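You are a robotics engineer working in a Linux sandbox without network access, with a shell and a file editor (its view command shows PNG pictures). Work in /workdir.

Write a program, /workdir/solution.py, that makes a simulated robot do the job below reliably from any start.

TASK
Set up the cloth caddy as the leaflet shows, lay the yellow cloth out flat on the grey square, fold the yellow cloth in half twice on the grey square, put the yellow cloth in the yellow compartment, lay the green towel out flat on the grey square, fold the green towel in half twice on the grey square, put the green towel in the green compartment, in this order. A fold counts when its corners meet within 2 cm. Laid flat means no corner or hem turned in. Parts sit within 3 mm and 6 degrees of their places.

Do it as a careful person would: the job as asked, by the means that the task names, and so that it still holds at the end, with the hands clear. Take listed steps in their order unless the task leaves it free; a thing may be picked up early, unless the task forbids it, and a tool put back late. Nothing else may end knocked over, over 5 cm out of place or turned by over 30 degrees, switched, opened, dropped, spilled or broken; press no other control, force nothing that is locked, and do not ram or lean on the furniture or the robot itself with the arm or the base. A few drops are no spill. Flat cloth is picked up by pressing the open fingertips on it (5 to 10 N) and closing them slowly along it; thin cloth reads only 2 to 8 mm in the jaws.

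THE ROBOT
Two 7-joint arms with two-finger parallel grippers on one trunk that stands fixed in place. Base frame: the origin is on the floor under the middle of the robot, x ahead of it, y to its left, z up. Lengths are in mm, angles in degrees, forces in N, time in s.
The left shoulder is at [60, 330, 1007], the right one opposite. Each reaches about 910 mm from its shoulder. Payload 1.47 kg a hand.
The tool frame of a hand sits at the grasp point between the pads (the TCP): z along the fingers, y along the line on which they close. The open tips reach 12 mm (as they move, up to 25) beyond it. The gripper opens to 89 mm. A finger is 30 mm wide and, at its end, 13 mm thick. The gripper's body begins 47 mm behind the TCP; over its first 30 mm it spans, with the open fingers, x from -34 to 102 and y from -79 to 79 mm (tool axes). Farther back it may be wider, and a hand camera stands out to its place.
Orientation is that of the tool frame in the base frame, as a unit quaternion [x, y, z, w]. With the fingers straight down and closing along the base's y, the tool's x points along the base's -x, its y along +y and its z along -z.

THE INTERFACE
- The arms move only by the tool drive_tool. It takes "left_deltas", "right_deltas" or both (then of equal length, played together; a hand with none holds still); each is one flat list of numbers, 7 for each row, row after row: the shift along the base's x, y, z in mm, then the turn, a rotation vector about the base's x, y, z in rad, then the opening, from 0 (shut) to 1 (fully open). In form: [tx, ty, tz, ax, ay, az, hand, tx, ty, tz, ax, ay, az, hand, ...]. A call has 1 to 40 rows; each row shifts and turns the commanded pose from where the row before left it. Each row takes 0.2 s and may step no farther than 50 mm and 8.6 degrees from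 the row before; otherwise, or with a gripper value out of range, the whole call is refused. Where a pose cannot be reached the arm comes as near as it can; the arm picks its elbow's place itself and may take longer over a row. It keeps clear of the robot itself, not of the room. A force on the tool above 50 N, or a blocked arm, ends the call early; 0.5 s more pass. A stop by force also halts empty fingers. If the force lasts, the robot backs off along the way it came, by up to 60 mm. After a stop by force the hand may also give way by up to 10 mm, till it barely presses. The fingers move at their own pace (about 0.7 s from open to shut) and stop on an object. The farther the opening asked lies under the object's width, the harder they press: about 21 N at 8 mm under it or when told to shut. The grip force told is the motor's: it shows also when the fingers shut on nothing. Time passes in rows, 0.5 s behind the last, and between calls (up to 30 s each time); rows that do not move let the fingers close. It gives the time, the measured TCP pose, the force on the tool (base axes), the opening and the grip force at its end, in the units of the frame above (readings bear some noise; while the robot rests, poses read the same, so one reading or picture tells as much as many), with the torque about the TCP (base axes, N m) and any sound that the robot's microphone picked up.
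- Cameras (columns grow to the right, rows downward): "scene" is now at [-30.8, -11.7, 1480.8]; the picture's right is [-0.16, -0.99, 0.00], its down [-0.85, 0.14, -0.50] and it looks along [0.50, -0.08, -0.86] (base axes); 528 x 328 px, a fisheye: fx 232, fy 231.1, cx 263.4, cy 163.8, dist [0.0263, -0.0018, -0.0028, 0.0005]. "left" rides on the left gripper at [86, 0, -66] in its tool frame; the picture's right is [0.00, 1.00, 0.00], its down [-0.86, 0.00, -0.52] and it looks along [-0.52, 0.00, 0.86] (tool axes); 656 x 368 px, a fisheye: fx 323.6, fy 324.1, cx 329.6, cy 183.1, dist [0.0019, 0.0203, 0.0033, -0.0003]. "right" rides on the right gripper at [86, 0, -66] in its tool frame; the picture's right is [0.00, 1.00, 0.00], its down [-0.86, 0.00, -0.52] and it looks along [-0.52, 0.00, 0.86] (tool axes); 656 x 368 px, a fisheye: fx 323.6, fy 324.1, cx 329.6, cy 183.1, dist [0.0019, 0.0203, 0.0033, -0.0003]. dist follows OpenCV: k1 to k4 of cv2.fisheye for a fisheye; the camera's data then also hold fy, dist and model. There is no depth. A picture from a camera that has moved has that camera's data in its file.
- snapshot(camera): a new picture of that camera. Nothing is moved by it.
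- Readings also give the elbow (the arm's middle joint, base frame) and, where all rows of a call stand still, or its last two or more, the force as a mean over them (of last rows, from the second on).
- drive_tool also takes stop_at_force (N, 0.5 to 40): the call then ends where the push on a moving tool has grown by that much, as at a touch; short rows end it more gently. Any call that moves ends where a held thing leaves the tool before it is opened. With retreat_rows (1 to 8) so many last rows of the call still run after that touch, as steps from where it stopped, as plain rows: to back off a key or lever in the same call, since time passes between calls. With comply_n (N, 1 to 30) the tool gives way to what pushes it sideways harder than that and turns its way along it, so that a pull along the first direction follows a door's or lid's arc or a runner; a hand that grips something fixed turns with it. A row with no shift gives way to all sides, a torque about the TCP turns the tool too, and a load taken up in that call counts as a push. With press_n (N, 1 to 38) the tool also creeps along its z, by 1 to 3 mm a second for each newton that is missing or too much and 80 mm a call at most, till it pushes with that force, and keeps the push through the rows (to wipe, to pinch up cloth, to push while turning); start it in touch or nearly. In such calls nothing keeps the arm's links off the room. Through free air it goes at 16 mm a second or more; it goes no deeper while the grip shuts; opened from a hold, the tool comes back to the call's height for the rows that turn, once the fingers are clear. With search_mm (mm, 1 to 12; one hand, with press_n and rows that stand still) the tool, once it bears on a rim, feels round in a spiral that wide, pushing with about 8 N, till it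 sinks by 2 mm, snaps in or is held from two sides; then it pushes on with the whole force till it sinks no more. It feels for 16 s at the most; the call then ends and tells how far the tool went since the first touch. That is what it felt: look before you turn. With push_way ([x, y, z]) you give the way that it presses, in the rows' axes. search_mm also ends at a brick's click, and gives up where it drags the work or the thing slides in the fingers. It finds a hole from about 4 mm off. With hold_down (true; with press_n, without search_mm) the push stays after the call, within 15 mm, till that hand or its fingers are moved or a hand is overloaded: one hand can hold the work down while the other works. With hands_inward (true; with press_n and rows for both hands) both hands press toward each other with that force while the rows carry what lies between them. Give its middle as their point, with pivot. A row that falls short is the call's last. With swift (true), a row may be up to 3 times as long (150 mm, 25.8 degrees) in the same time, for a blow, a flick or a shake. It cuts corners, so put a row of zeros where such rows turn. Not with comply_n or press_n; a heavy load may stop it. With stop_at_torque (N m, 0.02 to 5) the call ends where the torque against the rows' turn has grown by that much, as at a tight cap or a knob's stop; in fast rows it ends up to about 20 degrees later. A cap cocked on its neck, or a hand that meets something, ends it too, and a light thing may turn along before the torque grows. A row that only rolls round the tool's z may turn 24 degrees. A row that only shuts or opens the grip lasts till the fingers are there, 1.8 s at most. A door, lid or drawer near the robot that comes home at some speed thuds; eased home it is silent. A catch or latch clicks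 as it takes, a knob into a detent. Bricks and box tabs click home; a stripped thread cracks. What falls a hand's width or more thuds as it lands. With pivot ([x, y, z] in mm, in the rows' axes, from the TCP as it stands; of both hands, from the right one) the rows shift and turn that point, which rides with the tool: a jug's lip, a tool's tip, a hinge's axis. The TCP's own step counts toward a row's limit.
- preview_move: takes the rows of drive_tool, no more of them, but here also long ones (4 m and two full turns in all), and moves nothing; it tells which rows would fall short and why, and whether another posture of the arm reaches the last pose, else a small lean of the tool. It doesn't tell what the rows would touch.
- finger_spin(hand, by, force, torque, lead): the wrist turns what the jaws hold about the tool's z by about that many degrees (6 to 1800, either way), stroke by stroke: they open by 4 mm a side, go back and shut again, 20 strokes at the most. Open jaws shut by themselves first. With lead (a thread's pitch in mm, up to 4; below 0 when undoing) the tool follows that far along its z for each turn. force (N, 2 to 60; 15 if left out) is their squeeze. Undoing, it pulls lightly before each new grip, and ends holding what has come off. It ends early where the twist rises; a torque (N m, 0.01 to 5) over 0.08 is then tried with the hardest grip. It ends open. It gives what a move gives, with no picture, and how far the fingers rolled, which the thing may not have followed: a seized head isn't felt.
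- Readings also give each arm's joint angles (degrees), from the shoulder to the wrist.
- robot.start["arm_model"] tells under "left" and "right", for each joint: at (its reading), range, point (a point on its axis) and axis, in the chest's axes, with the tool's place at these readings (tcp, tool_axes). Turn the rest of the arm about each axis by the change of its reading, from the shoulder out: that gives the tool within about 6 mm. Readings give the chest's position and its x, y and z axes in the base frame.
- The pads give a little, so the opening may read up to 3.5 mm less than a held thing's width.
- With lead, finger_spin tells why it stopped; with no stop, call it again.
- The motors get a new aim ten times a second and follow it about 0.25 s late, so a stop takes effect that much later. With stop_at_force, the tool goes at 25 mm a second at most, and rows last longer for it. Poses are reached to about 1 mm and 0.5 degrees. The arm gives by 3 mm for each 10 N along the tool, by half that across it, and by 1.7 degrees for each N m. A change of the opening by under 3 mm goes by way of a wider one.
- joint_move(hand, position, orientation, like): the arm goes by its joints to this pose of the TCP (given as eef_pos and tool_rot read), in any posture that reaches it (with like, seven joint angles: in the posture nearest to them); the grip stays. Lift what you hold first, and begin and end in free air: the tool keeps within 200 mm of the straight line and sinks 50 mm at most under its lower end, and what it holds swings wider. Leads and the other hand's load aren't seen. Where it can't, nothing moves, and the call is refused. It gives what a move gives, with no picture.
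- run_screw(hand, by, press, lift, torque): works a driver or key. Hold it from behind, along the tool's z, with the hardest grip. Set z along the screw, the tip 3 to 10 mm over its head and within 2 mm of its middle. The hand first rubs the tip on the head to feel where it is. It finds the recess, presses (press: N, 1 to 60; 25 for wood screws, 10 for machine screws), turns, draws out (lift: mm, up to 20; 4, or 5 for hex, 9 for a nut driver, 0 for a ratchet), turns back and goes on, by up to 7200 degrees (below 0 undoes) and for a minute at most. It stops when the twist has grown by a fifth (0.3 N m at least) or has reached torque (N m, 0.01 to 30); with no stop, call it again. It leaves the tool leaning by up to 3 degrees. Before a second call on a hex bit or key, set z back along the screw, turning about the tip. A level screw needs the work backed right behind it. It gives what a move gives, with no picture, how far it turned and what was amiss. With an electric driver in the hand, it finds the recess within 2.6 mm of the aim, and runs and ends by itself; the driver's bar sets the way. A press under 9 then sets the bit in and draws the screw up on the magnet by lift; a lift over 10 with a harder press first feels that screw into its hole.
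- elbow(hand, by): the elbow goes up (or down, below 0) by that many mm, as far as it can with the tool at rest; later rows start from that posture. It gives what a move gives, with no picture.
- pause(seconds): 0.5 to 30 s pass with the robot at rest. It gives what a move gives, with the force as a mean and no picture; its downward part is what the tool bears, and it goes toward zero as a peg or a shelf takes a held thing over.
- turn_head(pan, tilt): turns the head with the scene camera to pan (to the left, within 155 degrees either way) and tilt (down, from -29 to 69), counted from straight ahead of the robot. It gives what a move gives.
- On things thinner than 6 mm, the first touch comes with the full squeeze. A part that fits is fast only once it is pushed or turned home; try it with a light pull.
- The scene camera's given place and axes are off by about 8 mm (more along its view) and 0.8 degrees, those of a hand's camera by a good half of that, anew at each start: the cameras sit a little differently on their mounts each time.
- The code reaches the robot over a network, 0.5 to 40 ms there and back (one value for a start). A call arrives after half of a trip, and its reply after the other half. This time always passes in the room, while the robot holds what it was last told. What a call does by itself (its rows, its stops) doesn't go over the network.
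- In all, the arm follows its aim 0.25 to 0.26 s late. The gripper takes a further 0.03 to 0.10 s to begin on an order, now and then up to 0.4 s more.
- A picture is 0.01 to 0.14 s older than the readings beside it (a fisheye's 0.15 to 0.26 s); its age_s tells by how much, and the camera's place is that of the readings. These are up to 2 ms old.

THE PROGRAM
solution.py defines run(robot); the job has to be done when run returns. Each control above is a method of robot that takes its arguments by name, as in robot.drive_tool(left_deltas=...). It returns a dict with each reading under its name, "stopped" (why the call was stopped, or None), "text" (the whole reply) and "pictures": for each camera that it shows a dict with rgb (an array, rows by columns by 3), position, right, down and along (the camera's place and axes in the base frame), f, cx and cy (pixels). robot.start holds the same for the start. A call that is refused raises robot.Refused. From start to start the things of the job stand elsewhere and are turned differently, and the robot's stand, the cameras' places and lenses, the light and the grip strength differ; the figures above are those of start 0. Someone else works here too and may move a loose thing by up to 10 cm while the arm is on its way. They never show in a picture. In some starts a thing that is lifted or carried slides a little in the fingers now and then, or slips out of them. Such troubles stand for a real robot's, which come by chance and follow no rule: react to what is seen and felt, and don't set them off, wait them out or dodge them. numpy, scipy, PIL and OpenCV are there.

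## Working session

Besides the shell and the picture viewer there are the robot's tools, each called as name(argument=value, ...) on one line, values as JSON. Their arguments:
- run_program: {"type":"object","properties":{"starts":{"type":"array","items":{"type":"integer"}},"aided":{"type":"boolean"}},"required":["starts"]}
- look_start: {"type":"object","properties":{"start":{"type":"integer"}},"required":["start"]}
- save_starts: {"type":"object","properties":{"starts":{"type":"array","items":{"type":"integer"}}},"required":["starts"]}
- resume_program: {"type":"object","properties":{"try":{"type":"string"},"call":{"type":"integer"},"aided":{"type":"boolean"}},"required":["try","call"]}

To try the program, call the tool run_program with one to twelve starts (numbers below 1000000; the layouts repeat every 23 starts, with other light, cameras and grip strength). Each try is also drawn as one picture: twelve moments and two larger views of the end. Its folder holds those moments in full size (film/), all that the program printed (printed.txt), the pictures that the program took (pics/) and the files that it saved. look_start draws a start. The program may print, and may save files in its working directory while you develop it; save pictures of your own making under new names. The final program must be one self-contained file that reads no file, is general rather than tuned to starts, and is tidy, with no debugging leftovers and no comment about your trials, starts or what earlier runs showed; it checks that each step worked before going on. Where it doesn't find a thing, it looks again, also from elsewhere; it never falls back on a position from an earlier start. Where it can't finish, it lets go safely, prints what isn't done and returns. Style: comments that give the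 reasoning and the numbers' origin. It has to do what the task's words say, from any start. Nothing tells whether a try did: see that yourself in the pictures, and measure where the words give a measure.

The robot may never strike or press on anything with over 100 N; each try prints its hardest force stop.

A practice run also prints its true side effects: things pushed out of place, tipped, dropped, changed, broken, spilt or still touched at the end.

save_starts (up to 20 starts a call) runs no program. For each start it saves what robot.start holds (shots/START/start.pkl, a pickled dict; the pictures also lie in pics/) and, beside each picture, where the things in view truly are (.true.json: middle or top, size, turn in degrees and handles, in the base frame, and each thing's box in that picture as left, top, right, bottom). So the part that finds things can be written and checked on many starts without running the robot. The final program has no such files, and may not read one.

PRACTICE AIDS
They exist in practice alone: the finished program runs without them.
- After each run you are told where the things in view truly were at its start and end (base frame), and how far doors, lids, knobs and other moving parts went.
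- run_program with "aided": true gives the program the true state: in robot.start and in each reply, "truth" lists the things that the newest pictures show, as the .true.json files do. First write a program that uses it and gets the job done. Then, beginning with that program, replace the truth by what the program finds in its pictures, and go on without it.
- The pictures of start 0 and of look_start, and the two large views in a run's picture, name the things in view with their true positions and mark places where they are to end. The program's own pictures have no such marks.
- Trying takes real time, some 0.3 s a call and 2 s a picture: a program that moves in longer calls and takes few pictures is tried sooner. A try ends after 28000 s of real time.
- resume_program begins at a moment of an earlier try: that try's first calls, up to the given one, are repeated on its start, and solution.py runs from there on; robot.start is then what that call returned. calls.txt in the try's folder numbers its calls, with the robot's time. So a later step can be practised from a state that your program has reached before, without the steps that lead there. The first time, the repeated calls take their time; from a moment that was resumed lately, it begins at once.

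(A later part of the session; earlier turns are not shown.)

```bash
cd /workdir/src; cat p5_fold.py
```

```text
    # -- folding

    def neat(self, shape, layers):
        """Whether it is folded to so many layers with its corners together, and lies as it was laid.

        Corners that are 20 apart either show as a seam or make the outline 10 too large, as one
        half grows by what the other loses.
        """
        _, length, width, turn = oblong(shape.outline)
        excess = vec(length - CLOTH * 2 / layers, width - CLOTH / 2) - 2 * self.thick
        # The top layer's hem may show, but at the loose corners only within the 2 cm allowed.
        loose = shape.quad[(shape.quad - shape.centre) @ heading(SLANT + 45 * (layers == 4)) > 40]
        at_corner = norm(shape.seams[:, None] - loose).min(1, initial=np.inf) < 50
        seams = (shape.depths > np.where(at_corner, 19, 42)).sum()
        log('  neat', layers, excess, shape.cover * CLOTH ** 2 / (length * width), seams)  #D
        return (np.all((excess > -16) & (excess < 10)) and shape.cover * CLOTH ** 2 > 0.9 * length * width
                and seams < 30 and abs(wrap(turn - SLANT - 90, 360 / layers)) < 25)

    def fold_once(self, shape):
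        """Both hands lift the cloth by the ends of the crease and lay it down as it hangs, hem on hem.

        It is laid at a slant, so that the right hand reaches both ends of the strip.
        """
        arms, quad, half = self.arms, shape.quad, CLOTH / 2
        along = unit(quad[0] + quad[3] - quad[1] - quad[2])
        places = {hand: shape.edge(quad.mean(0), SIDE[hand] * along) - 18 * SIDE[hand] * along for hand in BOTH}
        a = attitude(bearing(along))
        arms.path([{hand: self.hover(places[hand], a, self.jaw) for hand in BOTH}], wait=1)
        if not (self.unmoved(shape) and self.pinch({hand: (places[hand], a) for hand in BOTH}, self.jaw)):
            return False

        def both(middle, z, width, turn=0, lean=0):
            return {hand: (at(middle + SIDE[hand] * heading(90 + turn) * width / 2, z), attitude(90 + turn, lean, turn))
                    for hand in BOTH}

        middle, width = (places[L] + places[R]) / 2, norm(places[L] - places[R])
        if not arms.path([both(middle, half + 48, width - 3)], step=30):
            return False
        width = self.pulled_taut(both(middle, half + 48, width + 20)) - 4
        # A little nearer than the square's middle, for reach, and to the left, to keep the hand off the caddy.
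        self.place = self.square + (-17, 14)
        # Should it have to be opened again, then not by the crease.
        self.shunned, self.doubled = -4 * heading(SLANT), True

        def before_end(by, z):
            return both(self.place + (by + 12 - CLOTH / 4) * heading(SLANT), z, width, SLANT, 35)

        if not (arms.path([before_end(half + 72, half + 42)], step=35, wait=3) and arms.holds(L) and arms.holds(R)):
            return False
        log('  hang', arms.opening(L), arms.opening(R))  #D
        # Swiftly, so that both hems trail and land together, and neither turns under.
        swing = ((half + 52, half + 22), (half - 15, half - 28), (70, 65), (35, 45), (12, 39), (0, 38))
        if not arms.path([before_end(*point) for point in swing], step=140, turn=20, swift=True, wait=1):
            return False
        # Drawn back half open, the upper fingers stroke the gathered ridge down flat.
        arms.grip(BOTH, 27)
        return arms.path([before_end(-38, 42), before_end(-52, 110)], step=20)

    def scoop(self, shape, edge, way, step, jaw, push, least):
        """The right hand takes all layers by the edge that faces the bearing way; they read more than least.

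        The inner finger holds them down while the outer one, on the table, pushes the edge up against it.
        """
        arms, inward = self.arms, at(-heading(way), 0)
        yaw, hinge = easy_yaw(R, edge, way + 90, 180), np.cross(inward, UP)

        def pose(width, up):
            # Tilted by the step so that both fingers bear; their middles are 13 farther apart than their pads.
            inner = at(edge, step + up) + (jaw - 4) * inward
            level = tips_at(inner - width / 2 * inward, attitude(yaw))
            return {R: (*swung(level, inner, hinge, np.degrees(step / (max(width, 26) + 13))), width)}

        def sunk():
            return arms.p[R][2] - pose(jaw, 0)[R][0][2]

        arms.path([{**pose(jaw, 80), L: PARK[L]}], wait=1)
        if not self.unmoved(shape):
            return False
        arms.path([pose(jaw, step + 12)])
        arms.path([pose(jaw, -12)], stop_at_force=3)
        for _ in range(4):
            # The torque tells how the push is shared: -1 if all is on the outer finger, +1 on the inner one.
            arms.press(R, push, 3)
            force = np.array(arms.last['right_ft_force'])
            torque = 1000 * np.array(arms.last['right_wrist_torque']) + np.cross(TIP * UP, force)
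            share = torque @ hinge / max(force[2], 3) / (jaw / 2 + 6)
            log('   bears', step, 'off', share)  #D
            if abs(share) < 0.5:
                break
            lower = sunk()
            step += 1.3 * np.clip(share, -1, 1)
            arms.path([pose(jaw, lower + 1)], press_n=push, push_way=[0, 0, -1])
        closing = [pose(width, sunk()) for width in np.linspace(jaw, 4 * self.thick, 7 + 2 * (push > 20))[1:]]
        arms.path(closing + [{R: (None, None, 0)}], wait=1, press_n=push, push_way=[0, 0, -1])
        o = arms.opening(R); self.shot('scoop')  #D
        arms.lift_off([R], 6, push)
        log('  scoop', jaw, 'open', o, arms.opening(R))  #D
        # Less means that the lower layers were missed, and much more that the edge has rolled into a wad.
        if least < arms.opening(R) < 5 * self.thick:
            return True
        arms.path([pose(width, 5) for width in (26, 36, jaw)] + [pose(jaw, 60)])
        return False

    def shot(self, tag, hand=R):  #D
        cv2.imwrite(f'peek{self.arms.shots:03d}{tag}.png', self.arms.view(hand).rgb[..., ::-1])  #D

    def fold_again(self, shape, step, jaw, push):
        """Carries the strip's far end over to its near end, on an arc about the crease."""
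        arms, lean = self.arms, 45
        (start, back), (goal, way) = shape.side(SLANT - 90), shape.side(SLANT + 90)
        if not self.scoop(shape, start, back, step, jaw, push, 1.12 * self.thick):
            return False
        # Aimed two thicknesses beyond, which the outer layer loses on its way round the inner one.
        first = start - (jaw - 4) * heading(back)
        last = goal - (jaw - 4 - 2 * self.thick) * heading(way) + 2 * heading(SLANT)
        yaw, (cos, sin) = easy_yaw(R, start, back + 90, 180), heading(lean)
        low = 4 + 2 * self.thick + 14 * sin

        def pose(angle):
            part, up = (1 - heading(angle)[0]) / 2, 0.38 * norm(last - first) * heading(angle)[1]
            a = attitude(yaw + part * wrap(way - back - 180), lean * min(1, angle / 135), way + 180)
            return {R: tips_at(at(first + part * (last - first), low + up), a)}

        self.place = goal - CLOTH / 4 * heading(way)
        if not (arms.path([pose(angle) for angle in range(15, 181, 15)], step=20, wait=2) and arms.holds(R)):
            return False
        log('  over', arms.opening(R)); self.shot('over')  #D
        # Only the upper finger opens, and strokes the end down flat as the hand draws back.
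        out, p, held = at(heading(way), 0), arms.p[R], arms.opening(R)
        widths = np.linspace(held, 12 + 3.5 * self.thick + held / 3, 4)[1:]
        arms.path([{R: (p + (width - held) / 2 * (sin * UP - cos * out), None, width)} for width in widths], wait=3)
        self.shot('open')  #D
        p = arms.p[R]
        arms.path([{R: (p + 50 * out + 8 * UP,)}, {R: (p + 70 * out + 30 * UP,)}, {R: (p + 90 * out + 80 * UP, None, 70)}], step=12)
        return True

    def smooth(self, shape):
        """A top layer that has stayed short of the pack's loose end is drawn out. A light touch leaves the others."""
        arms, (edge, way) = self.arms, shape.side(SLANT + 90)
        short = (edge - shape.seams) @ heading(way)
        hem = (shape.depths > 18) & (short < 45)
        if hem.sum() < 20:
            return False
        short = np.median(short[hem])
        p = shape.edge(shape.seams[hem].mean(0), heading(way)) - (short + 22) * heading(way)
        a = attitude(easy_yaw(R, p, way + 90, 180))
        log('  smooth', hem.sum(), short, p)  #D
        arms.path([{R: self.hover(p, a, 0), L: PARK[L]}, {R: tips_at(at(p, 4 * self.thick + 12), a)}])
        arms.move(R, *tips_at(at(p, 0), a), step=3, stop_at_force=2)
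        arms.press(R, 3, 3)
        arms.move(R, arms.p[R] + (short - 4) * at(heading(way), 0), step=4, press_n=3, push_way=[0, 0, -1])
        arms.lift_off([R], 60, 3)
        return True

    # -- carrying the folded pack

    def take_pack(self, shape, step, jaw, push):
        """Lifts the pack by its first crease, till it hangs. Returns the length that hangs, or None.

        Hung this way round, the second crease keeps the layers from sliding on one another.
        """
        arms, (edge, way) = self.arms, shape.side(SLANT - 180)
        if not self.scoop(shape, edge, way, step, jaw, push, 2.85 * self.thick):
            return None
        length, a = CLOTH / 2 - 12 - jaw / 2, attitude(way + 270, 12, way + 180)
        peel = ((20, 55), (60, length + 30), (60, length + 80))
        lifted = arms.path([{R: tips_at(at(edge - (jaw - 4 + by) * heading(way), z), a)} for by, z in peel], step=20)
        return length if lifted and arms.holds(R) else None

    def draw_in(self, length):
        """Draws the hanging pack over the wall into its compartment: never pushed, it can't buckle."""
        arms, centre, way = self.arms, self.caddy.compartment(self.colour), self.caddy.turn + 90

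        def pose(by, z):
            return {R: tips_at(at(centre + by * heading(way), z), attitude(way + 90, 12, way))}

        over = [pose(150, length + 25), pose(INNER - 0.35 * length, WALL + 0.6 * length)]
        down = [pose(INNER - 0.8 * length, WALL + 0.1 * length), pose(CLOTH / 4 - length, FLOOR + 3 * self.thick + 8)]
        if not (arms.path([pose(150, length + 80)], step=30, wait=2) and arms.holds(R)):
            return False
        self.shot('hang'); self.shot('hangscene', 'scene')  #D
        if not (arms.path(over, step=20) and arms.path(down, step=5, stop_at_force=6)):
            return False
        log('  laid', arms.opening(R)); self.shot('laid')  #D
        # Squeezed layers swell to more than twice their reading, and must not stay wedged between the fingers.
        arms.path([{R: (None, None, width)} for width in (26, 38, 46)], wait=2)
        arms.rise([R], 90, step=15)
        return True

    def stowed(self):
        """Seen from above, all of the cloth has to be within the rim, with no fold across its middle."""
        centre = self.caddy.compartment(self.colour)
        view, grid = self.arms.look(R, centre, 280), Grid(centre, 140)
        cv2.imwrite(f'peek{self.arms.shots:03d}stowed.png', view.rgb[..., ::-1])  #D
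        off = np.abs((grid.points - centre) @ np.c_[heading(self.caddy.turn), heading(self.caddy.turn + 90)]).max(-1)
        blobs = grid.blobs(view.plan(view.colourness(self.colour), grid, WALL) > 0.5, 5000)
        reach = max((off[blob].max() for blob in blobs if off[blob].min() < 20), default=np.inf)
        seams = (brightness_steps(view, grid, FLOOR + 3 * self.thick)[off < 32] > SEAM).sum()
        log('  stowed', reach, seams)  #D
        return reach < INNER - 3 and seams < 30

    def stow(self, shape, *scoop):
        self.caddy = find_caddy(self.arms, self.caddy)
        length = self.take_pack(shape, *scoop)
        if length is None:
            return False
        if self.draw_in(length) and self.stowed():
            return True
        if self.arms.last["time"] > self.cap - 150: raise Failed("capped in stow")  #D
        self.fetch_back()
        return False

    def fetch_back(self):
        """Takes what did not land well out of the compartment again, and lays it on the square."""
        arms = self.arms
        arms.rise([R], 60)
        if not arms.holds(R):
            self.caddy = find_caddy(arms, self.caddy)
            p = self.caddy.compartment(self.colour)
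            self.pinch({R: (p, attitude(180 + self.caddy.turn))}, self.jaw, WALL)
        if arms.holds(R):
            arms.move(R, at(arms.p[R], 330), attitude(180, 20, azimuth(R, arms.p[R])), step=25)
            self.gripped = {}
            self.trail(R)
        self.let_go([R])

    def peek(self, shape, tag):  #D
        arms = self.arms; w = 285; a = attitude(w, 18, w); c = shape.outline[np.argmax(shape.outline @ heading(95))]  #D
        arms.path([{L: (at(c - 85 * heading(w), 180) - rotation(a).apply(CAMERA), a, FULL_OPENING), R: PARK[R]}, {L: (at(c - 85 * heading(w), 100) - rotation(a).apply(CAMERA), a)}], wait=3)  #D
        self.shot(tag, L); arms.rise([L], 100)  #D

    # -- the whole way

    def put_away(self):
        """Each look decides the next step: on if the last one worked, again if it left the cloth as it was, else anew."""
        layers, shape, misses = 1, None, 0
        for _ in range(24):
            if self.arms.last["time"] > self.cap + 30: break  #D
            if layers == 1:
                worked = self.fold_once(self.lay_flat(shape))
            else:
                # A scoop that missed has pushed the lowest layer back, so the next one reaches farther in.
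                step, jaw, push = SCOOP[self.colour][layers]
                worked = (self.fold_again if layers == 2 else self.stow)(shape, step, jaw + (0, 6, -3, 10)[misses], push)
            log('STEP', self.colour, layers, worked, self.arms.last['time'])  #D
            if worked and layers == 4:
                return
            if worked:
                layers, misses = 2 * layers, 0
            else:
                self.put_down()
                misses += 1
            self.tag = {1: '', 2: 'fold1', 4: 'fold2'}[layers]  #D
            shape = self.look(layers)
            for _ in range(2):
                if layers == 4 and worked and not self.neat(shape, 4) and self.smooth(shape):
                    self.tag = 'smooth'  #D
                    shape = self.look(4)
            if layers == 4 and worked: self.peek(shape, 'corner')  #D
            # A corner's very tip may lie over the edge; a pack, once folded there, may be taken from anywhere.
            placed = self.on_square(shape, 10) or layers == 4 and not worked
            if layers == 1 or not (self.neat(shape, layers) and placed and misses < layers):
                if layers == 4:
                    # A pack falls open when it is lifted by the top one of its four loose corners.
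                    self.shunned = -4 * heading(SLANT + 45)
                layers, misses = 1, 0
        raise Failed(f'the {self.colour} cloth could not be folded and put away')


# ---------------------------------------------------------------- the job

def let_go_safely(arms, square):
    """Lowers whatever a hand still holds onto the square, till it touches, and opens the hand."""
    for hand in BOTH:
        if square is not None and arms.holds(hand):
            p = square + (-60, 70 * SIDE[hand])
            arms.path([{OTHER[hand]: (None, None, FULL_OPENING)}, {OTHER[hand]: PARK[OTHER[hand]]}])
            arms.path([{hand: (at(arms.p[hand], max(arms.p[hand][2], 150)),)}, {hand: (at(p, 150),)}], step=25)
            arms.move(hand, at(p, 32), stop_at_force=3)
            arms.grip([hand], 60)
    arms.rise(BOTH, 80)


def run(robot):
    arms, square = Arms(robot), None
    to_do = ['the divider', 'the yellow peg', 'the green peg', 'the yellow cloth', 'the green towel']
    try:
        square = survey(arms)
        # The leaflet's order: the divider, then each peg into the socket at the compartment of its colour.
        caddy = set_divider(arms, find_caddy(arms), square)
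        to_do.pop(0)
        log('DIVIDER done', arms.last['time'])  #D
        for colour in END:
            caddy = set_peg(arms, colour, caddy, square)
            to_do.pop(0)
            log('PEG done', colour, arms.last['time'])  #D
        for colour in END:
            cloth = Cloth(arms, colour, square, caddy)
            cloth.cap = 1150; log('VARIANT')  #D
            cloth.put_away()
            caddy = cloth.caddy
            to_do.pop(0)
    except (Failed, robot.Refused) as trouble:
        print(f'Stopped: {trouble}. Not done: {", ".join(to_do)}.')
        log('FAILED', trouble)  #D
        let_go_safely(arms, square)
    arms.path([{hand: (*PARK[hand], FULL_OPENING) for hand in BOTH}])
    log('END', arms.last['time']); arms.view('scene'); log([(n, t.get('centre'), t.get('tilt'), t.get('yaw')) for n, t in arms.truth.items() if 'peg' in n or n in ('divider', 'cloth caddy')])  #D
    if not to_do:
        print('The caddy is set up, and both cloths lie folded in their compartments.')
```

```bash
cd /workdir/src; cat p4_cloth.py
```

```text
# ---------------------------------------------------------------- the cloths in pictures

CLOTH = 275                                 # the side of either cloth, measured in the pictures
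THICK = {'yellow': 2.3, 'green': 4.5}       # what one layer reads when pinched, that is doubled and squeezed
PINCH = {'yellow': 46, 'green': 54}         # the least opening that gathers a safe ridge; the towel is stiffer
# For a scoop of two and of four layers: their height under a fingertip, the opening and the push.
SCOOP = {'yellow': {2: (3.2, 47, 15), 4: (2.9, 47, 15)}, 'green': {2: (7.2, 46, 9), 4: (9.5, 59, 23)}}
HAND_WIDTH = 160                            # across the open fingers' linkage
SEAM = 0.04                                 # a hem or fold on the cloth shows as a step in brightness of 4 % a mm
SLANT = 50                                  # the bearing across the cloth when it is folded once


def outline_of(mask, grid):
    """Points 1 mm apart round the mask, counterclockwise."""
    line = max(cv2.findContours(mask.astype(np.uint8), cv2.RETR_EXTERNAL, cv2.CHAIN_APPROX_NONE)[0], key=cv2.contourArea)
    points = grid.xy(line[:, 0])
    if cross(points, np.roll(points, -1, 0)).sum() < 0:
        points = points[::-1]
    points = ndi.gaussian_filter1d(points, 1.0, axis=0, mode='wrap')
    points = np.vstack([points, points[:1]])
    run = np.r_[0, np.cumsum(norm(np.diff(points, axis=0)))]
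    return np.stack([np.interp(np.arange(run[-1]), run, xy) for xy in points.T], 1)


def line_through(points):
    """A point on the best line, its direction from the first point on, and the scatter about it."""
    middle = points.mean(0)
    _, spread, axes = np.linalg.svd(points - middle, full_matrices=False)
    return middle, axes[0] * np.sign(axes[0] @ (points[-1] - points[0])), spread[1] / np.sqrt(len(points))


@dataclass
class Corner:
    tip: np.ndarray
    inward: np.ndarray
    index: int          # along the outline
    doubt: float        # about 2 for a true corner of the cloth, 8 for a mere bulge
    angle: float = 0


def corners_of(outline, leg=26):
    """Where the outline bends sharply. A true corner is square and pointed and has straight legs."""
    before, after = np.roll(outline, 10, 0) - outline, np.roll(outline, -10, 0) - outline
    bend = 180 - np.degrees(np.arctan2(cross(after, before), (before * after).sum(1))) % 360
    corners = []
    for i in np.flatnonzero((bend > 40) & (bend == ndi.maximum_filter1d(bend, 17, mode='wrap'))):
        (p, d, rough), (q, e, rough_too) = (line_through(outline.take(i + way * np.arange(4, leg), 0, mode='wrap')) for way in (-1, 1))
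        angle = (bearing(d) - bearing(e)) % 360
        if 25 < angle < 150:
            tip = p + d * cross(q - p, e) / cross(d, e)
            blunt = norm(outline - tip).min()
            corners.append(Corner(tip, unit(d + e), i, abs(angle - 90) / 15 + blunt / 1.2 + max(rough, rough_too) / 0.4, angle))
    return corners


def brightness_steps(view, grid, z):
    """By what part of itself the brightness changes in a mm."""
    light = np.log(cv2.GaussianBlur(view.plan(view.rgb[..., 1], grid, z).astype(np.float32), (0, 0), 1.2) + 8)
    return np.hypot(ndi.sobel(light, 0), ndi.sobel(light, 1)) / 8


class Shape:
    """What a picture from above shows of a cloth whose edges lie at height z."""

    def __init__(self, view, grid, mask, z):
        self.outline = outline_of(mask, grid)
        self.centre, self.cover = grid.middle(mask), mask.sum() / CLOTH ** 2
        # The outermost points: far left, far right, near right and near left.
        self.turn = wrap(oblong(self.outline)[3], 90)
        self.quad = np.array([self.outline[np.argmax(self.outline @ heading(self.turn + way))] for way in (45, -45, -135, 135)])
        self.sides = norm(self.quad - np.roll(self.quad, -1, 0))
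        self.fill = mask.sum() / cv2.contourArea(self.quad.astype(np.float32))
        steps = brightness_steps(view, grid, z) * ndi.binary_erosion(mask, iterations=5)
        self.seams, self.depths = grid.points[steps > SEAM], ndi.distance_transform_edt(mask)[steps > SEAM]
        self.corners = corners_of(self.outline)
        for corner in self.corners:
            near = norm(grid.points - corner.tip - 22 * corner.inward) < 26
            corner.doubt += abs(corner.angle - 90) / 15 + np.clip((np.sort(steps[near])[-40] - 0.018) * 60, 0, 2.5)
        for p in cv2.approxPolyDP(cv2.convexHull(self.outline.astype(np.float32)), 7, True)[:, 0]:
            if all(norm(corner.tip - p) > 30 for corner in self.corners):
                self.corners.append(self.bulge(np.argmin(norm(self.outline - p))))
        self.image, self.grid, self.mask = view.plan(view.rgb, grid, z), grid, mask  #D

    def bulge(self, i):
        along = self.outline[(i + 18) % len(self.outline)] - self.outline[i - 18]
        return Corner(self.outline[i], unit(vec(-along[1], along[0])), i, 8)

    def edge(self, p, way):
        """Where the line from p along way leaves the cloth."""
        near = np.abs(cross(self.outline - p, way)) < 1.5
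        return p + way * ((self.outline[near] - p) @ way).max()

    def side(self, way):
        """The middle of the edge that faces about the bearing way, and the bearing that it truly faces."""
        ends = [self.outline[np.argmax(self.outline @ heading(way + turn))] for turn in (-45, 45)]
        way += wrap(bearing(ends[1] - ends[0]) - 90 - way)
        return self.edge(np.mean(ends, 0), heading(way)), way

    def blunt(self):
        """The outermost points that are no true corners."""
        return [p for p in self.quad if not any(norm(corner.tip - p) < 10 and 60 < corner.angle < 108 for corner in self.corners)]

    def flat(self):
        """A corner turned in leaves a blunt one, and a hem turned in takes 4 % or more of the area."""
        return not self.blunt() and self.cover > 0.965 and 0.96 < self.fill < 1.06 and self.sides.min() > 0.93 * CLOTH and len(self.seams) < 400

    def save(self, tag, marks={}):  #D
        im = self.image[..., ::-1].copy(); px = lambda p: tuple(int(x) for x in ((self.grid.centre - p[:2]) / self.grid.mm + self.grid.half)[::-1])  #D
        for p in self.outline[::4]: im[px(p)[::-1]] = (255, 0, 0)  #D
        for c in self.corners: cv2.circle(im, px(c.tip), 3, (0, 0, 255), 1); cv2.putText(im, '%.1f/%d' % (c.doubt, c.angle), (px(c.tip)[0] + 6, px(c.tip)[1] - 6), 0, 0.42, (255, 255, 255), 1)  #D
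        for h, p in marks.items(): cv2.putText(im, h[0].upper(), (px(p)[0] - 5, px(p)[1] + 5), 0, 0.6, (255, 0, 255), 2)  #D
        self.tag = tag; cv2.imwrite(f'top{tag}.png', im)  #D


# ---------------------------------------------------------------- handling a cloth

def leaning_to_reach(hand, p, yaw):
    """Beyond 695 from the shoulder, each degree of lean gains some 4 mm."""
    return attitude(yaw, np.clip((radius(hand, p) - 695) / 4, 0, 40), azimuth(hand, p))


def within_wrist(hand, p, yaw):
    middle = 180 + azimuth(hand, p)
    return np.clip(yaw, middle - 165, middle + 165)


def clearance(places):
    """How far each hand's place is from the other's arm, seen from above."""
    gaps = []
    for hand in BOTH:
        arm, other = places[hand][:2] - SHOULDER[hand], places[OTHER[hand]][:2] - SHOULDER[hand]
        gaps.append(norm(other - arm * np.clip(other @ arm / (arm @ arm), 0, 1)))
    return min(gaps)


def squaring(corners):
    """The side of the square (+1 far, -1 near) for the hem between two corners, and each hand's turn to lay it there.

    The hem stays on the side of the cloth where it is now, so that no hand turns far.
    """
    hem = corners[L].tip - corners[R].tip
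    way, turn = 1 if cross(corners[L].inward + corners[R].inward, hem) < 0 else -1, wrap(90 - bearing(hem))
    return way, {hand: turn + np.clip(wrap(bearing(vec(-way, -SIDE[hand])) - bearing(corner.inward) - turn), -50, 50)
                 for hand, corner in corners.items()}


def wishes_for(corners):
    """The ridges are best gathered along the hems that are to hang down."""
    way, twists = squaring(corners)
    return {hand: dict(ridge=-SIDE[hand] * way * 45, twist=twists[hand]) for hand in BOTH}


class Cloth:
    """One cloth on its way from its heap to its compartment."""

    def __init__(self, arms, colour, square, caddy):
        self.arms, self.colour, self.square, self.caddy = arms, colour, square, caddy
        self.jaw, self.thick = PINCH[colour], THICK[colour]
        self.place = None           # where it should be now
        self.shunned = vec(0, 0)    # points to the side whose corners are the worse ones to take, longer the worse
        self.gripped = {}           # the bearing of each held corner's middle line, counted from the hand's yaw
        self.turn_over = False      # whether the next spread is to lay it on its other face
        self.doubled = False        # whether its corners are likely to lie on one another
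        self.tag = ''; self.cap = 1e9  #D

    # -- looking

    def shown(self, view, grid, z):
        """Where its colour shows, leaving out the caddy, whose floor has the same."""
        return (view.plan(view.colourness(self.colour), grid, z) > 0.5) & ~self.caddy.covers(grid.points, 5)

    def patches(self, view, grid, z):
        """The patches of its colour on the table, largest first, without the leaflet that stands behind the square."""
        found = grid.blobs(self.shown(view, grid, z), 3000, 1.3 * CLOTH ** 2)
        return sorted((blob for blob in found if np.all(np.abs(grid.middle(blob) - self.square) < (270, 700))), key=lambda blob: -blob.sum())

    def view_of(self, p, height):
        # From a little nearer than p, so that the open fingers hide nothing of a flat cloth.
        hand = min(BOTH, key=lambda hand: radius(hand, p))
        short = max(0, radius(hand, p) - 680)
        view = self.arms.look(hand, p - (25, 0) - short * heading(azimuth(hand, p)), height, 180, np.degrees(short / height))
        for hand in BOTH:
            self.arms.untwist(hand)
        return view

    def look(self, layers=1):
        def guesses():
            if self.place is not None:
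                yield self.place
            for scene in scene_views(self.arms):
                grid = Grid(self.square, (330, 750), 3)
                yield from (grid.middle(blob) for blob in self.patches(scene, grid, 15)[:3])

        z = self.thick * (layers - 0.5)
        for guess in guesses():
            for _ in range(3):
                view, grid = self.view_of(guess, 410 if layers < 4 else 330), Grid(guess, 270)
                found = self.patches(view, grid, z)
                shape = Shape(view, grid, ndi.binary_fill_holes(found[0]), z) if found else None
                if shape and norm(shape.centre - guess) < 70:
                    self.place = shape.centre
                    shape.save(f'{self.arms.shots:03d}{self.tag}'); log('look', shape.tag, 't', self.arms.last['time'], 'cover', shape.cover, 'centre', shape.centre, 'sides', shape.sides, 'fill', shape.fill, 'seams', len(shape.seams), 'oblong', vec(*oblong(shape.outline)[1:]))  #D
                    return shape
                if self.unhook():
                    guess = self.place
                elif shape:
                    guess = shape.centre
                else:
                    break
        raise Failed(f'the {self.colour} cloth was not found on the table')

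    def unmoved(self, shape):
        """Whether the right hand, now close above the cloth, still sees it within 8 of its outline."""
        view, grid = self.arms.view(R), Grid(self.arms.p[R], 130, 2)

        def area(outline):
            pixels = ((grid.centre - outline) / grid.mm + grid.half)[:, ::-1].astype(np.int32)
            return cv2.fillPoly(np.zeros(grid.points.shape[:2], np.uint8), [cv2.convexHull(pixels)], 1)

        # A crease stands up to 30 high, and from so near it seems to lie farther out.
        raised = view.eye[:2] + (shape.outline - view.eye[:2]) * view.eye[2] / (view.eye[2] - 30)
        white = view.plan(view.whiteness(), grid, 0)
        bare = white > 0.5 * np.percentile(white, 98)
        wrong = (self.shown(view, grid, 0) & ~ndi.binary_dilation(area(np.vstack([shape.outline, raised])), iterations=4)
                 | bare & ndi.binary_erosion(area(shape.outline), iterations=6))
        log('  unmoved', wrong.sum())  #D
        return wrong.sum() * grid.mm ** 2 < 400

    def within_reach(self, hand, corner):
        """A finger beside the pinch takes 40 of room; leaning, the hand gets 775 from its shoulder."""
        p = corner.tip + 32 * corner.inward
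        return radius(hand, p) < 775 and not self.caddy.covers(p, 42)

    def on_square(self, shape, tips=0):
        return np.abs(shape.outline - self.square).max() < SQUARE + tips

    # -- pinching and letting go

    def pinch(self, poses, jaw, heap=9, force=7):
        """Presses the open fingers on the cloth at {hand: (p, a)}, closes them slowly and lifts a little."""
        arms = self.arms

        def at_height(z):
            # A leaning finger, 30 wide, touches with its corner first.
            return {hand: (*tips_at(at(p, z + 15 * np.sin(np.radians(norm(a[1:])))), a), jaw) for hand, (p, a) in poses.items()}

        arms.path([at_height(90), at_height(heap)])
        arms.path([at_height(-10)], stop_at_force=3)
        arms.jaw.update(dict.fromkeys(poses, 0))
        widths = (*[jaw] * 3 * (len(poses) - 1), *np.arange(jaw - 9, 8, -11.5), 0, 0)
        arms.rows(dict.fromkeys(poses, [[0] * 6 + [width / FULL_OPENING] for width in widths]), press_n=force, push_way=[0, 0, -1])
        stopped = arms.last['stopped']
        o = [arms.opening(hand) for hand in poses]; z = [arms.place(hand)[2] for hand in poses]; f = [arms.last[hand + '_ft_force'][2] for hand in poses]  #D
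        arms.lift_off(poses, 10, force)
        log('  pinch', *poses, jaw, 'z', np.array(z), np.array([arms.place(hand)[2] for hand in poses]), 'f', f, 'open', o, [arms.opening(hand) for hand in poses])  #D
        return not stopped and all(arms.holds(hand) for hand in poses)

    def corner_pose(self, hand, corner, jaw, ridge=0, twist=0):
        """Where and how to pinch a corner, with both fingers just inside its two hems.

        ridge is the wanted angle of the gathered ridge to the corner's middle line, and twist the
        turn that the hand is to make afterwards. They give way to the arm's reach and the wrist's stop.
        """
        inward, choices = bearing(corner.inward), []
        for angle in range(-45, 46, 15):
            p = corner.tip + sum(heading(inward + k) * max(16, 3 + (jaw / 2 + 6) * abs(np.sin(np.radians(angle - k)))) for k in (-45, 45))
            if not corner.angle:
                p = corner.tip + 36 * corner.inward
            out = azimuth(hand, p) + wrap(inward + angle - azimuth(hand, p), 180)
            lean = lean_to_reach(hand, p, out)      # only along the ridge, or one finger would not touch
            for flip in (0, 180):
                wound = wrap(inward + angle + flip - azimuth(hand, p) - 180)
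< truncated lines 275-367 >
...)
            grid = Grid(spot, 110, 3)
            clear = np.abs(grid.points[..., 1] - arms.p[hand][1]) > HAND_WIDTH + 10
            depth = ndi.distance_transform_edt(self.shown(arms.view(other), grid, 10)) * clear
            p = grid.points.reshape(-1, 2)[depth.argmax()]
            if depth.any() and self.pinch({other: (p, leaning_to_reach(other, p, 180))}, self.jaw, 30):
                arms.grip([hand], 60)
                arms.move(hand, arms.p[hand] + (0, 130 * SIDE[hand], 260), stop_at_force=20)
        self.let_go(BOTH)
        return True

    def put_down(self):
        """Frees both hands after a step that went wrong, without letting the cloth fall."""
        arms = self.arms
        holding = [hand for hand in BOTH if arms.holds(hand)]
        if holding and arms.p[holding[0]][2] > 100:
            spare = OTHER[holding[0]]
            arms.path([{spare: (None, None, 54)}, {spare: PARK[spare]}])
            self.trail(holding[0])
        self.let_go(BOTH)

    # -- laying it flat

    def doubt(self, shape, corner):
        side = np.clip((corner.tip - shape.centre) @ unit(self.shunned) / 100, -0.8, 0.8)
        return min(corner.doubt + norm(self.shunned) * side, 8.5)

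    def best_pair(self, shape):
        """Two corners, one for each hand, that seem to be the ends of one hem or else of a diagonal; or None."""
        choices = []
        for left, right in permutations(shape.corners, 2):
            corners, apart, way = {L: left, R: right}, norm(left.tip - right.tip), unit(left.tip - right.tip)
            far = max(radius(hand, c.tip + 32 * c.inward) for hand, c in corners.items())
            if not (apart > 105 and way[1] > -0.25 and self.within_reach(L, left) and self.within_reach(R, right)):
                continue
            i, j = sorted((left.index, right.index))
            arcs = shape.outline[i:j], np.vstack([shape.outline[j:], shape.outline[:i]])
            crooked = min(np.abs(cross(arc - left.tip, way)).max() for arc in arcs)
            between = abs(wrap(bearing(left.inward) - bearing(right.inward)))
            doubts = sorted(self.doubt(shape, corner) for corner in (left, right))
            hem = min(crooked / 9, 3) + abs(between - 90) / 22 + min(shape.cover, 1) * abs(apart - CLOTH) / 18
            cost = (doubts[0] + 0.7 * doubts[1] + (hem if apart < 1.17 * CLOTH else 10.5)
                    + max(0, far - 715) / 25 + 0.7 * (1 - way[1]))
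            choices.append((cost, corners))
        cost, corners = min(choices, key=lambda choice: choice[0], default=(np.inf, None))
        return corners if cost < 17 else None

    def take_pair(self, corners):
        """Pinches both corners or, if the right one is in the left hand's way or slips off, another in its stead."""
        arms, wishes = self.arms, wishes_for(corners)
        poses = {hand: self.corner_pose(hand, corners[hand], self.jaw, **wishes[hand]) for hand in BOTH}
        right = poses[R][0]
        crowded = clearance({L: poses[L][0], R: right}) < HAND_WIDTH
        arms.path([{L: self.hover(*poses[L], self.jaw), R: PARK[R] if crowded else self.hover(*poses[R], self.jaw)}])
        if not self.take_corner(L, corners[L], **wishes[L]):
            return False
        if not crowded and self.take_corner(R, corners[R], **wishes[R]):
            return True
        # The left hand swings its corner round the other one, till there is room for the right.
        arm = arms.p[L][:2] - right
        for part in np.linspace(0, 1, 11):
            to = right + max(0.92 * norm(arm), HAND_WIDTH + 45) * heading(bearing(arm) + part * wrap(90 - bearing(arm)))
            if clearance({L: to, R: right}) > HAND_WIDTH + 40:
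                break
        a = leaning_to_reach(L, to, arms.a[L][0] + part * wishes[L]['twist']) + attitude(0, 15, -90)
        arms.path([{R: (at(arms.p[R], max(arms.p[R][2], 200)), None, self.jaw)}])
        arms.move(L, at(to, 60), a, step=25)
        return self.take_partner(7) or self.trail_and_take_partner()

    def take_partner(self, worst):
        """While the left hand holds a corner, the right one looks for the other end of a hem and takes it."""
        arms, left, z = self.arms, self.held(L), self.thick / 2
        spot = self.square + (-25, min(arms.p[L][1] - self.square[1] - 180, 100))
        arms.move(R, *camera_over(spot, 410), FULL_OPENING, wait=3)
        view, grid = arms.view(R), Grid(spot, 300)
        found = self.patches(view, grid, z)
        if not found:
            return False
        shape = Shape(view, grid, ndi.binary_fill_holes(found[0]), z)

        def cost(corner):
            p = corner.tip + 32 * corner.inward
            if not self.within_reach(R, corner) or clearance({L: arms.p[L], R: p}) < HAND_WIDTH + 3:
                return np.inf
            # The pinch has gathered up some 20 of the hem.
            return (min(corner.doubt, 8) + min(abs(norm(corner.tip - left.tip) - (CLOTH - 20)) / 22, 4.2)
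                    + max(0, radius(R, p) - 715) / 25)

        right = min(shape.corners, key=cost)
        shape.save(f'{arms.shots:03d}_p', {L: arms.p[L], R: right.tip + 32 * right.inward}); log('  partner', shape.tag, cost(right), norm(right.tip - left.tip))  #D
        return cost(right) < worst and self.take_corner(R, right, **wishes_for({L: left, R: right})[R])

    def trail_and_take_partner(self):
        self.arms.path([{R: (at(self.arms.p[R], max(self.arms.p[R][2], 150)),)}, {R: PARK[R]}])
        log('  trail')  #D
        return self.trail(L) and self.take_partner(20)

    def take_one(self, hand, shape, cost):
        """Pinches the point of the outline that costs least and is within reach."""
        corners = shape.corners + [shape.bulge(i) for i in range(0, len(shape.outline), 25)]
        corners = [corner for corner in corners if self.within_reach(hand, corner)]
        if not corners:
            raise Failed(f'the {self.colour} cloth is out of reach')
        # Corners near the table's front edge, which is 40 short of the square's, come last.
        corner = min(corners, key=lambda c: cost(c) + 20 * (c.tip[0] < self.square[0] - 185)
                     + max(0, radius(hand, c.tip + 32 * c.inward) - 755) / 3)
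        shape.save(shape.tag, {hand: corner.tip + 32 * corner.inward})  #D
        self.shunned = vec(0, 0)
        self.arms.path([{OTHER[hand]: PARK[OTHER[hand]]}])
        return self.take_corner(hand, corner)

    def pulled_taut(self, waypoint, force=1.5):
        """Parts the hands till the cloth between them is taut, and returns how far they are apart."""
        for hand in BOTH:
            self.arms.sync(hand)
        self.arms.path([waypoint], stop_at_force=force)
        return norm(self.arms.place(L) - self.arms.place(R))

    def spread(self, heaped, again=False):
        """Hangs the cloth up by the two held corners and lays it on the square. False if it is still in the hands."""
        arms, shunned, self.shunned = self.arms, self.shunned, vec(0, 0)
        way, twists = squaring({hand: self.held(hand) for hand in BOTH})
        yaws = {hand: within_wrist(hand, self.square + (100 * way, 110 * SIDE[hand]), arms.a[hand][0] + twists[hand]) for hand in BOTH}
        width = norm(arms.p[L] - arms.p[R])
        if heaped:
            # Pulled open low over the table first, so that it doesn't hang twisted.
            along, middle = unit((arms.p[L] - arms.p[R])[:2]), (arms.p[L] + arms.p[R])[:2] / 2
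            room = 160 - abs(along[0]) * CLOTH / 2
            middle = vec(np.clip(middle[0], self.square[0] - 20 - room, self.square[0] - 20 + room),
                         max(middle[1], self.square[1] - 160 + along[1] * CLOTH / 2))

            def low(width):
                places = {hand: middle + SIDE[hand] * along * width / 2 for hand in BOTH}
                return {hand: (at(p, 75), leaning_to_reach(hand, p, arms.a[hand][0]) + attitude(0, 8, -90 * SIDE[hand]))
                        for hand, p in places.items()}

            arms.path([low(width)])
            width = self.pulled_taut(low(CLOTH), 2)
            log('  low', width)  #D

        def both(x, z, width, lean, apart, y=0):
            # Leaning apart at the top keeps the wrists clear of each other.
            return {hand: (at(self.square + (x, y + SIDE[hand] * width / 2), z),
                           attitude(yaws[hand], lean, 0) + attitude(0, apart, -90 * SIDE[hand])) for hand in BOTH}

        arms.path([{hand: (arms.p[hand] + 100 * UP,) for hand in BOTH}, both(-25, 340, min(width - 8, CLOTH - 50), 10, 15)])
        width = self.pulled_taut(both(-25, 340, 1.3 * CLOTH, 10, 15)) - 5
        log('  way', way, 'stretched', width, arms.opening(L), arms.opening(R))  #D
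        if not (arms.holds(L) and arms.holds(R)) or width > 1.3 * CLOTH - 10:
            return False
        if self.turn_over:
            way, self.turn_over = -way, False
            log('  turned over')  #D
        # The right hand stays within 125 of the square's middle, clear of the caddy.
        end, apart, y = way * (CLOTH / 2 - 14) - 8, np.clip((175 - width) / 3, 0, 15), max(0, width / 2 - 125)

        def before_end(by, z, down=0):
            x = end - way * by
            return both(x, z, width, (1 - down) * max(15, (x + 105) / 9) + down * way * 12, (1 - down) * 12 + down * apart, y)

        # One swift swing out and back: the lower hem flies outward and lands, and the rest is drawn off it.
        arms.path([before_end(130, CLOTH + 58)], wait=3)
        swing = ((170, CLOTH + 58), (250, CLOTH + 53), (290, CLOTH + 28), (240, CLOTH - 42), (160, CLOTH - 132, 0.4),
                 (95, 68, 0.8), (60, 48, 1), (30, 42, 1), (0, 38, 1))
        arms.path([before_end(*point) for point in swing], step=140, turn=20, swift=True, wait=1)
        # Corners that were just let go are the likeliest to be creased: better take the other two next.
        self.place, self.shunned = self.square, vec(way * (1 + max(way * shunned[0], 0)), 0)
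        if apart > 4 or max(arms.p[hand][2] for hand in BOTH) > 52:
            return False
        if way < 0:
            arms.path([both(end - 4, 35, width, 0, 0, y)], step=10)
        if width > 0.95 * CLOTH and not again:
            # These were opposite corners. It lies as a triangle, whose tip is the left corner's neighbour.
            log('  triangle')  #D
            self.doubled = True
            self.unpinch({R: vec(0, 0)}, self.jaw + 2)
            arms.move(L, arms.p[L] + (0, 8, 5), arms.a[L] + attitude(0, 20, -90))
            return self.take_partner(20) and self.spread(False, again=True)
        self.unpinch({hand: vec(0, 0.3 * SIDE[hand] * self.jaw) for hand in BOTH}, self.jaw + 2)
        return True

    def drag_in(self, shape):
        """Drags the cloth onto the square by one corner, which also draws it out."""
        arms = self.arms
        hand = L if shape.centre[1] > self.square[1] - 130 else R
        if self.take_one(hand, shape, lambda corner: self.doubt(shape, corner) - norm(corner.tip - shape.centre) / 200):
            to = self.square + (-15, 10) + 125 * unit(self.square - (35, 0) - shape.centre)
            yaw = arms.a[hand][0] + np.clip(wrap(bearing(shape.centre - to) - bearing(self.held(hand).inward)), -60, 60)
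            a = leaning_to_reach(hand, to, within_wrist(hand, to, yaw))
            arms.path([{hand: (arms.p[hand] + 15 * UP,)}, {hand: (at(to, 45), a)}], step=35)
            self.place = to + 110 * unit(shape.centre - to)
        self.let_go([hand])

    def iron(self, shape, corner):
        """A corner that was pinched double keeps its crease and stands up. It is swept outward and pressed flat."""
        arms, out = self.arms, unit(corner - shape.centre)
        tip = shape.edge(oblong(shape.outline)[0], out)
        hand = min(BOTH, key=lambda hand: radius(hand, tip))
        a = leaning_to_reach(hand, tip, easy_yaw(hand, tip, bearing(out), 90))

        def closeup(tag):  #D
            way = bearing(out); b = attitude(within_wrist(hand, tip, easy_yaw(hand, tip, way + 90, 180)))  #D
            arms.path([{OTHER[hand]: PARK[OTHER[hand]], hand: (*tips_at(at(tip, 90), b), FULL_OPENING)}, {hand: tips_at(at(tip, 16), b)}], wait=3)  #D
            cv2.imwrite(f'peek{arms.shots:03d}{tag}.png', arms.view(hand).rgb[..., ::-1]); arms.rise([hand], 100)  #D
        closeup('knot')  #D
        arms.path([{hand: self.hover(tip, a, 0), OTHER[hand]: PARK[OTHER[hand]]}])
        # The fingertips pass 3 above the cloth, so that they meet nothing but the flap.
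        height = arms.feel(hand, at(tip - 28 * out, 3), a, 3) + 3
        arms.settle(hand, *tips_at(at(tip - 28 * out, height), a))
        arms.move(hand, *tips_at(at(tip + 2 * out, height), a), step=4)
        arms.press(hand, 20, 15)
        arms.lift_off([hand], 100, 20)
        closeup('unknot')  #D

    def astray(self, shape):
        return np.any(np.abs(shape.centre - self.square) > (115, 130))

    def lay_flat(self, shape=None):
        covers = []
        for count in range(25):
            shape = shape or self.look()
            if shape.flat() and self.on_square(shape):
                self.turn_over = False
                log('FLAT', self.colour, self.arms.last['time'])  #D
                return shape
            if self.arms.last['time'] > self.cap: break  #D
            covers.append(shape.cover)
            if self.astray(shape):
                self.tag = '_d'  #D
                self.drag_in(shape)
            elif len(covers) > 1 and min(covers[-2:]) > 0.94 and len(shape.blunt()) == 1 and len(shape.seams) < 400:
                # A corner that is still turned in after a good spread will not fall open by itself.
                self.tag = '_k'  #D
                self.iron(shape, shape.blunt()[0])
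                # If that doesn't help, the flap lies underneath.
                covers, self.turn_over = [0], True
            else:
                # A pack (a quarter of the area) has all its corners in one place, and must hang by one first.
                stuck = shape.cover < 0.29 or len(covers) > 2 and max(covers[-3:]) < 0.66 and covers[-1] < covers[-3] + 0.08
                self.doubled = (self.doubled or stuck) and shape.cover < 0.75
                pair = None if stuck else self.best_pair(shape)
                self.tag = '_s'  #D
                if pair:
                    shape.save(shape.tag, {h: c.tip + 32 * c.inward for h, c in pair.items()})  #D
                    taken = self.take_pair(pair)
                else:
                    covers = []
                    taken = (self.take_one(L, shape, lambda corner: self.doubt(shape, corner) - norm(corner.tip - shape.centre) / 40)
                             and self.trail_and_take_partner())
                if not (taken and self.spread(shape.cover < 0.7)):
                    self.tag = '_x'  #D
                    self.put_down()
            shape = None
        raise Failed(f'the {self.colour} cloth could not be laid flat')
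```

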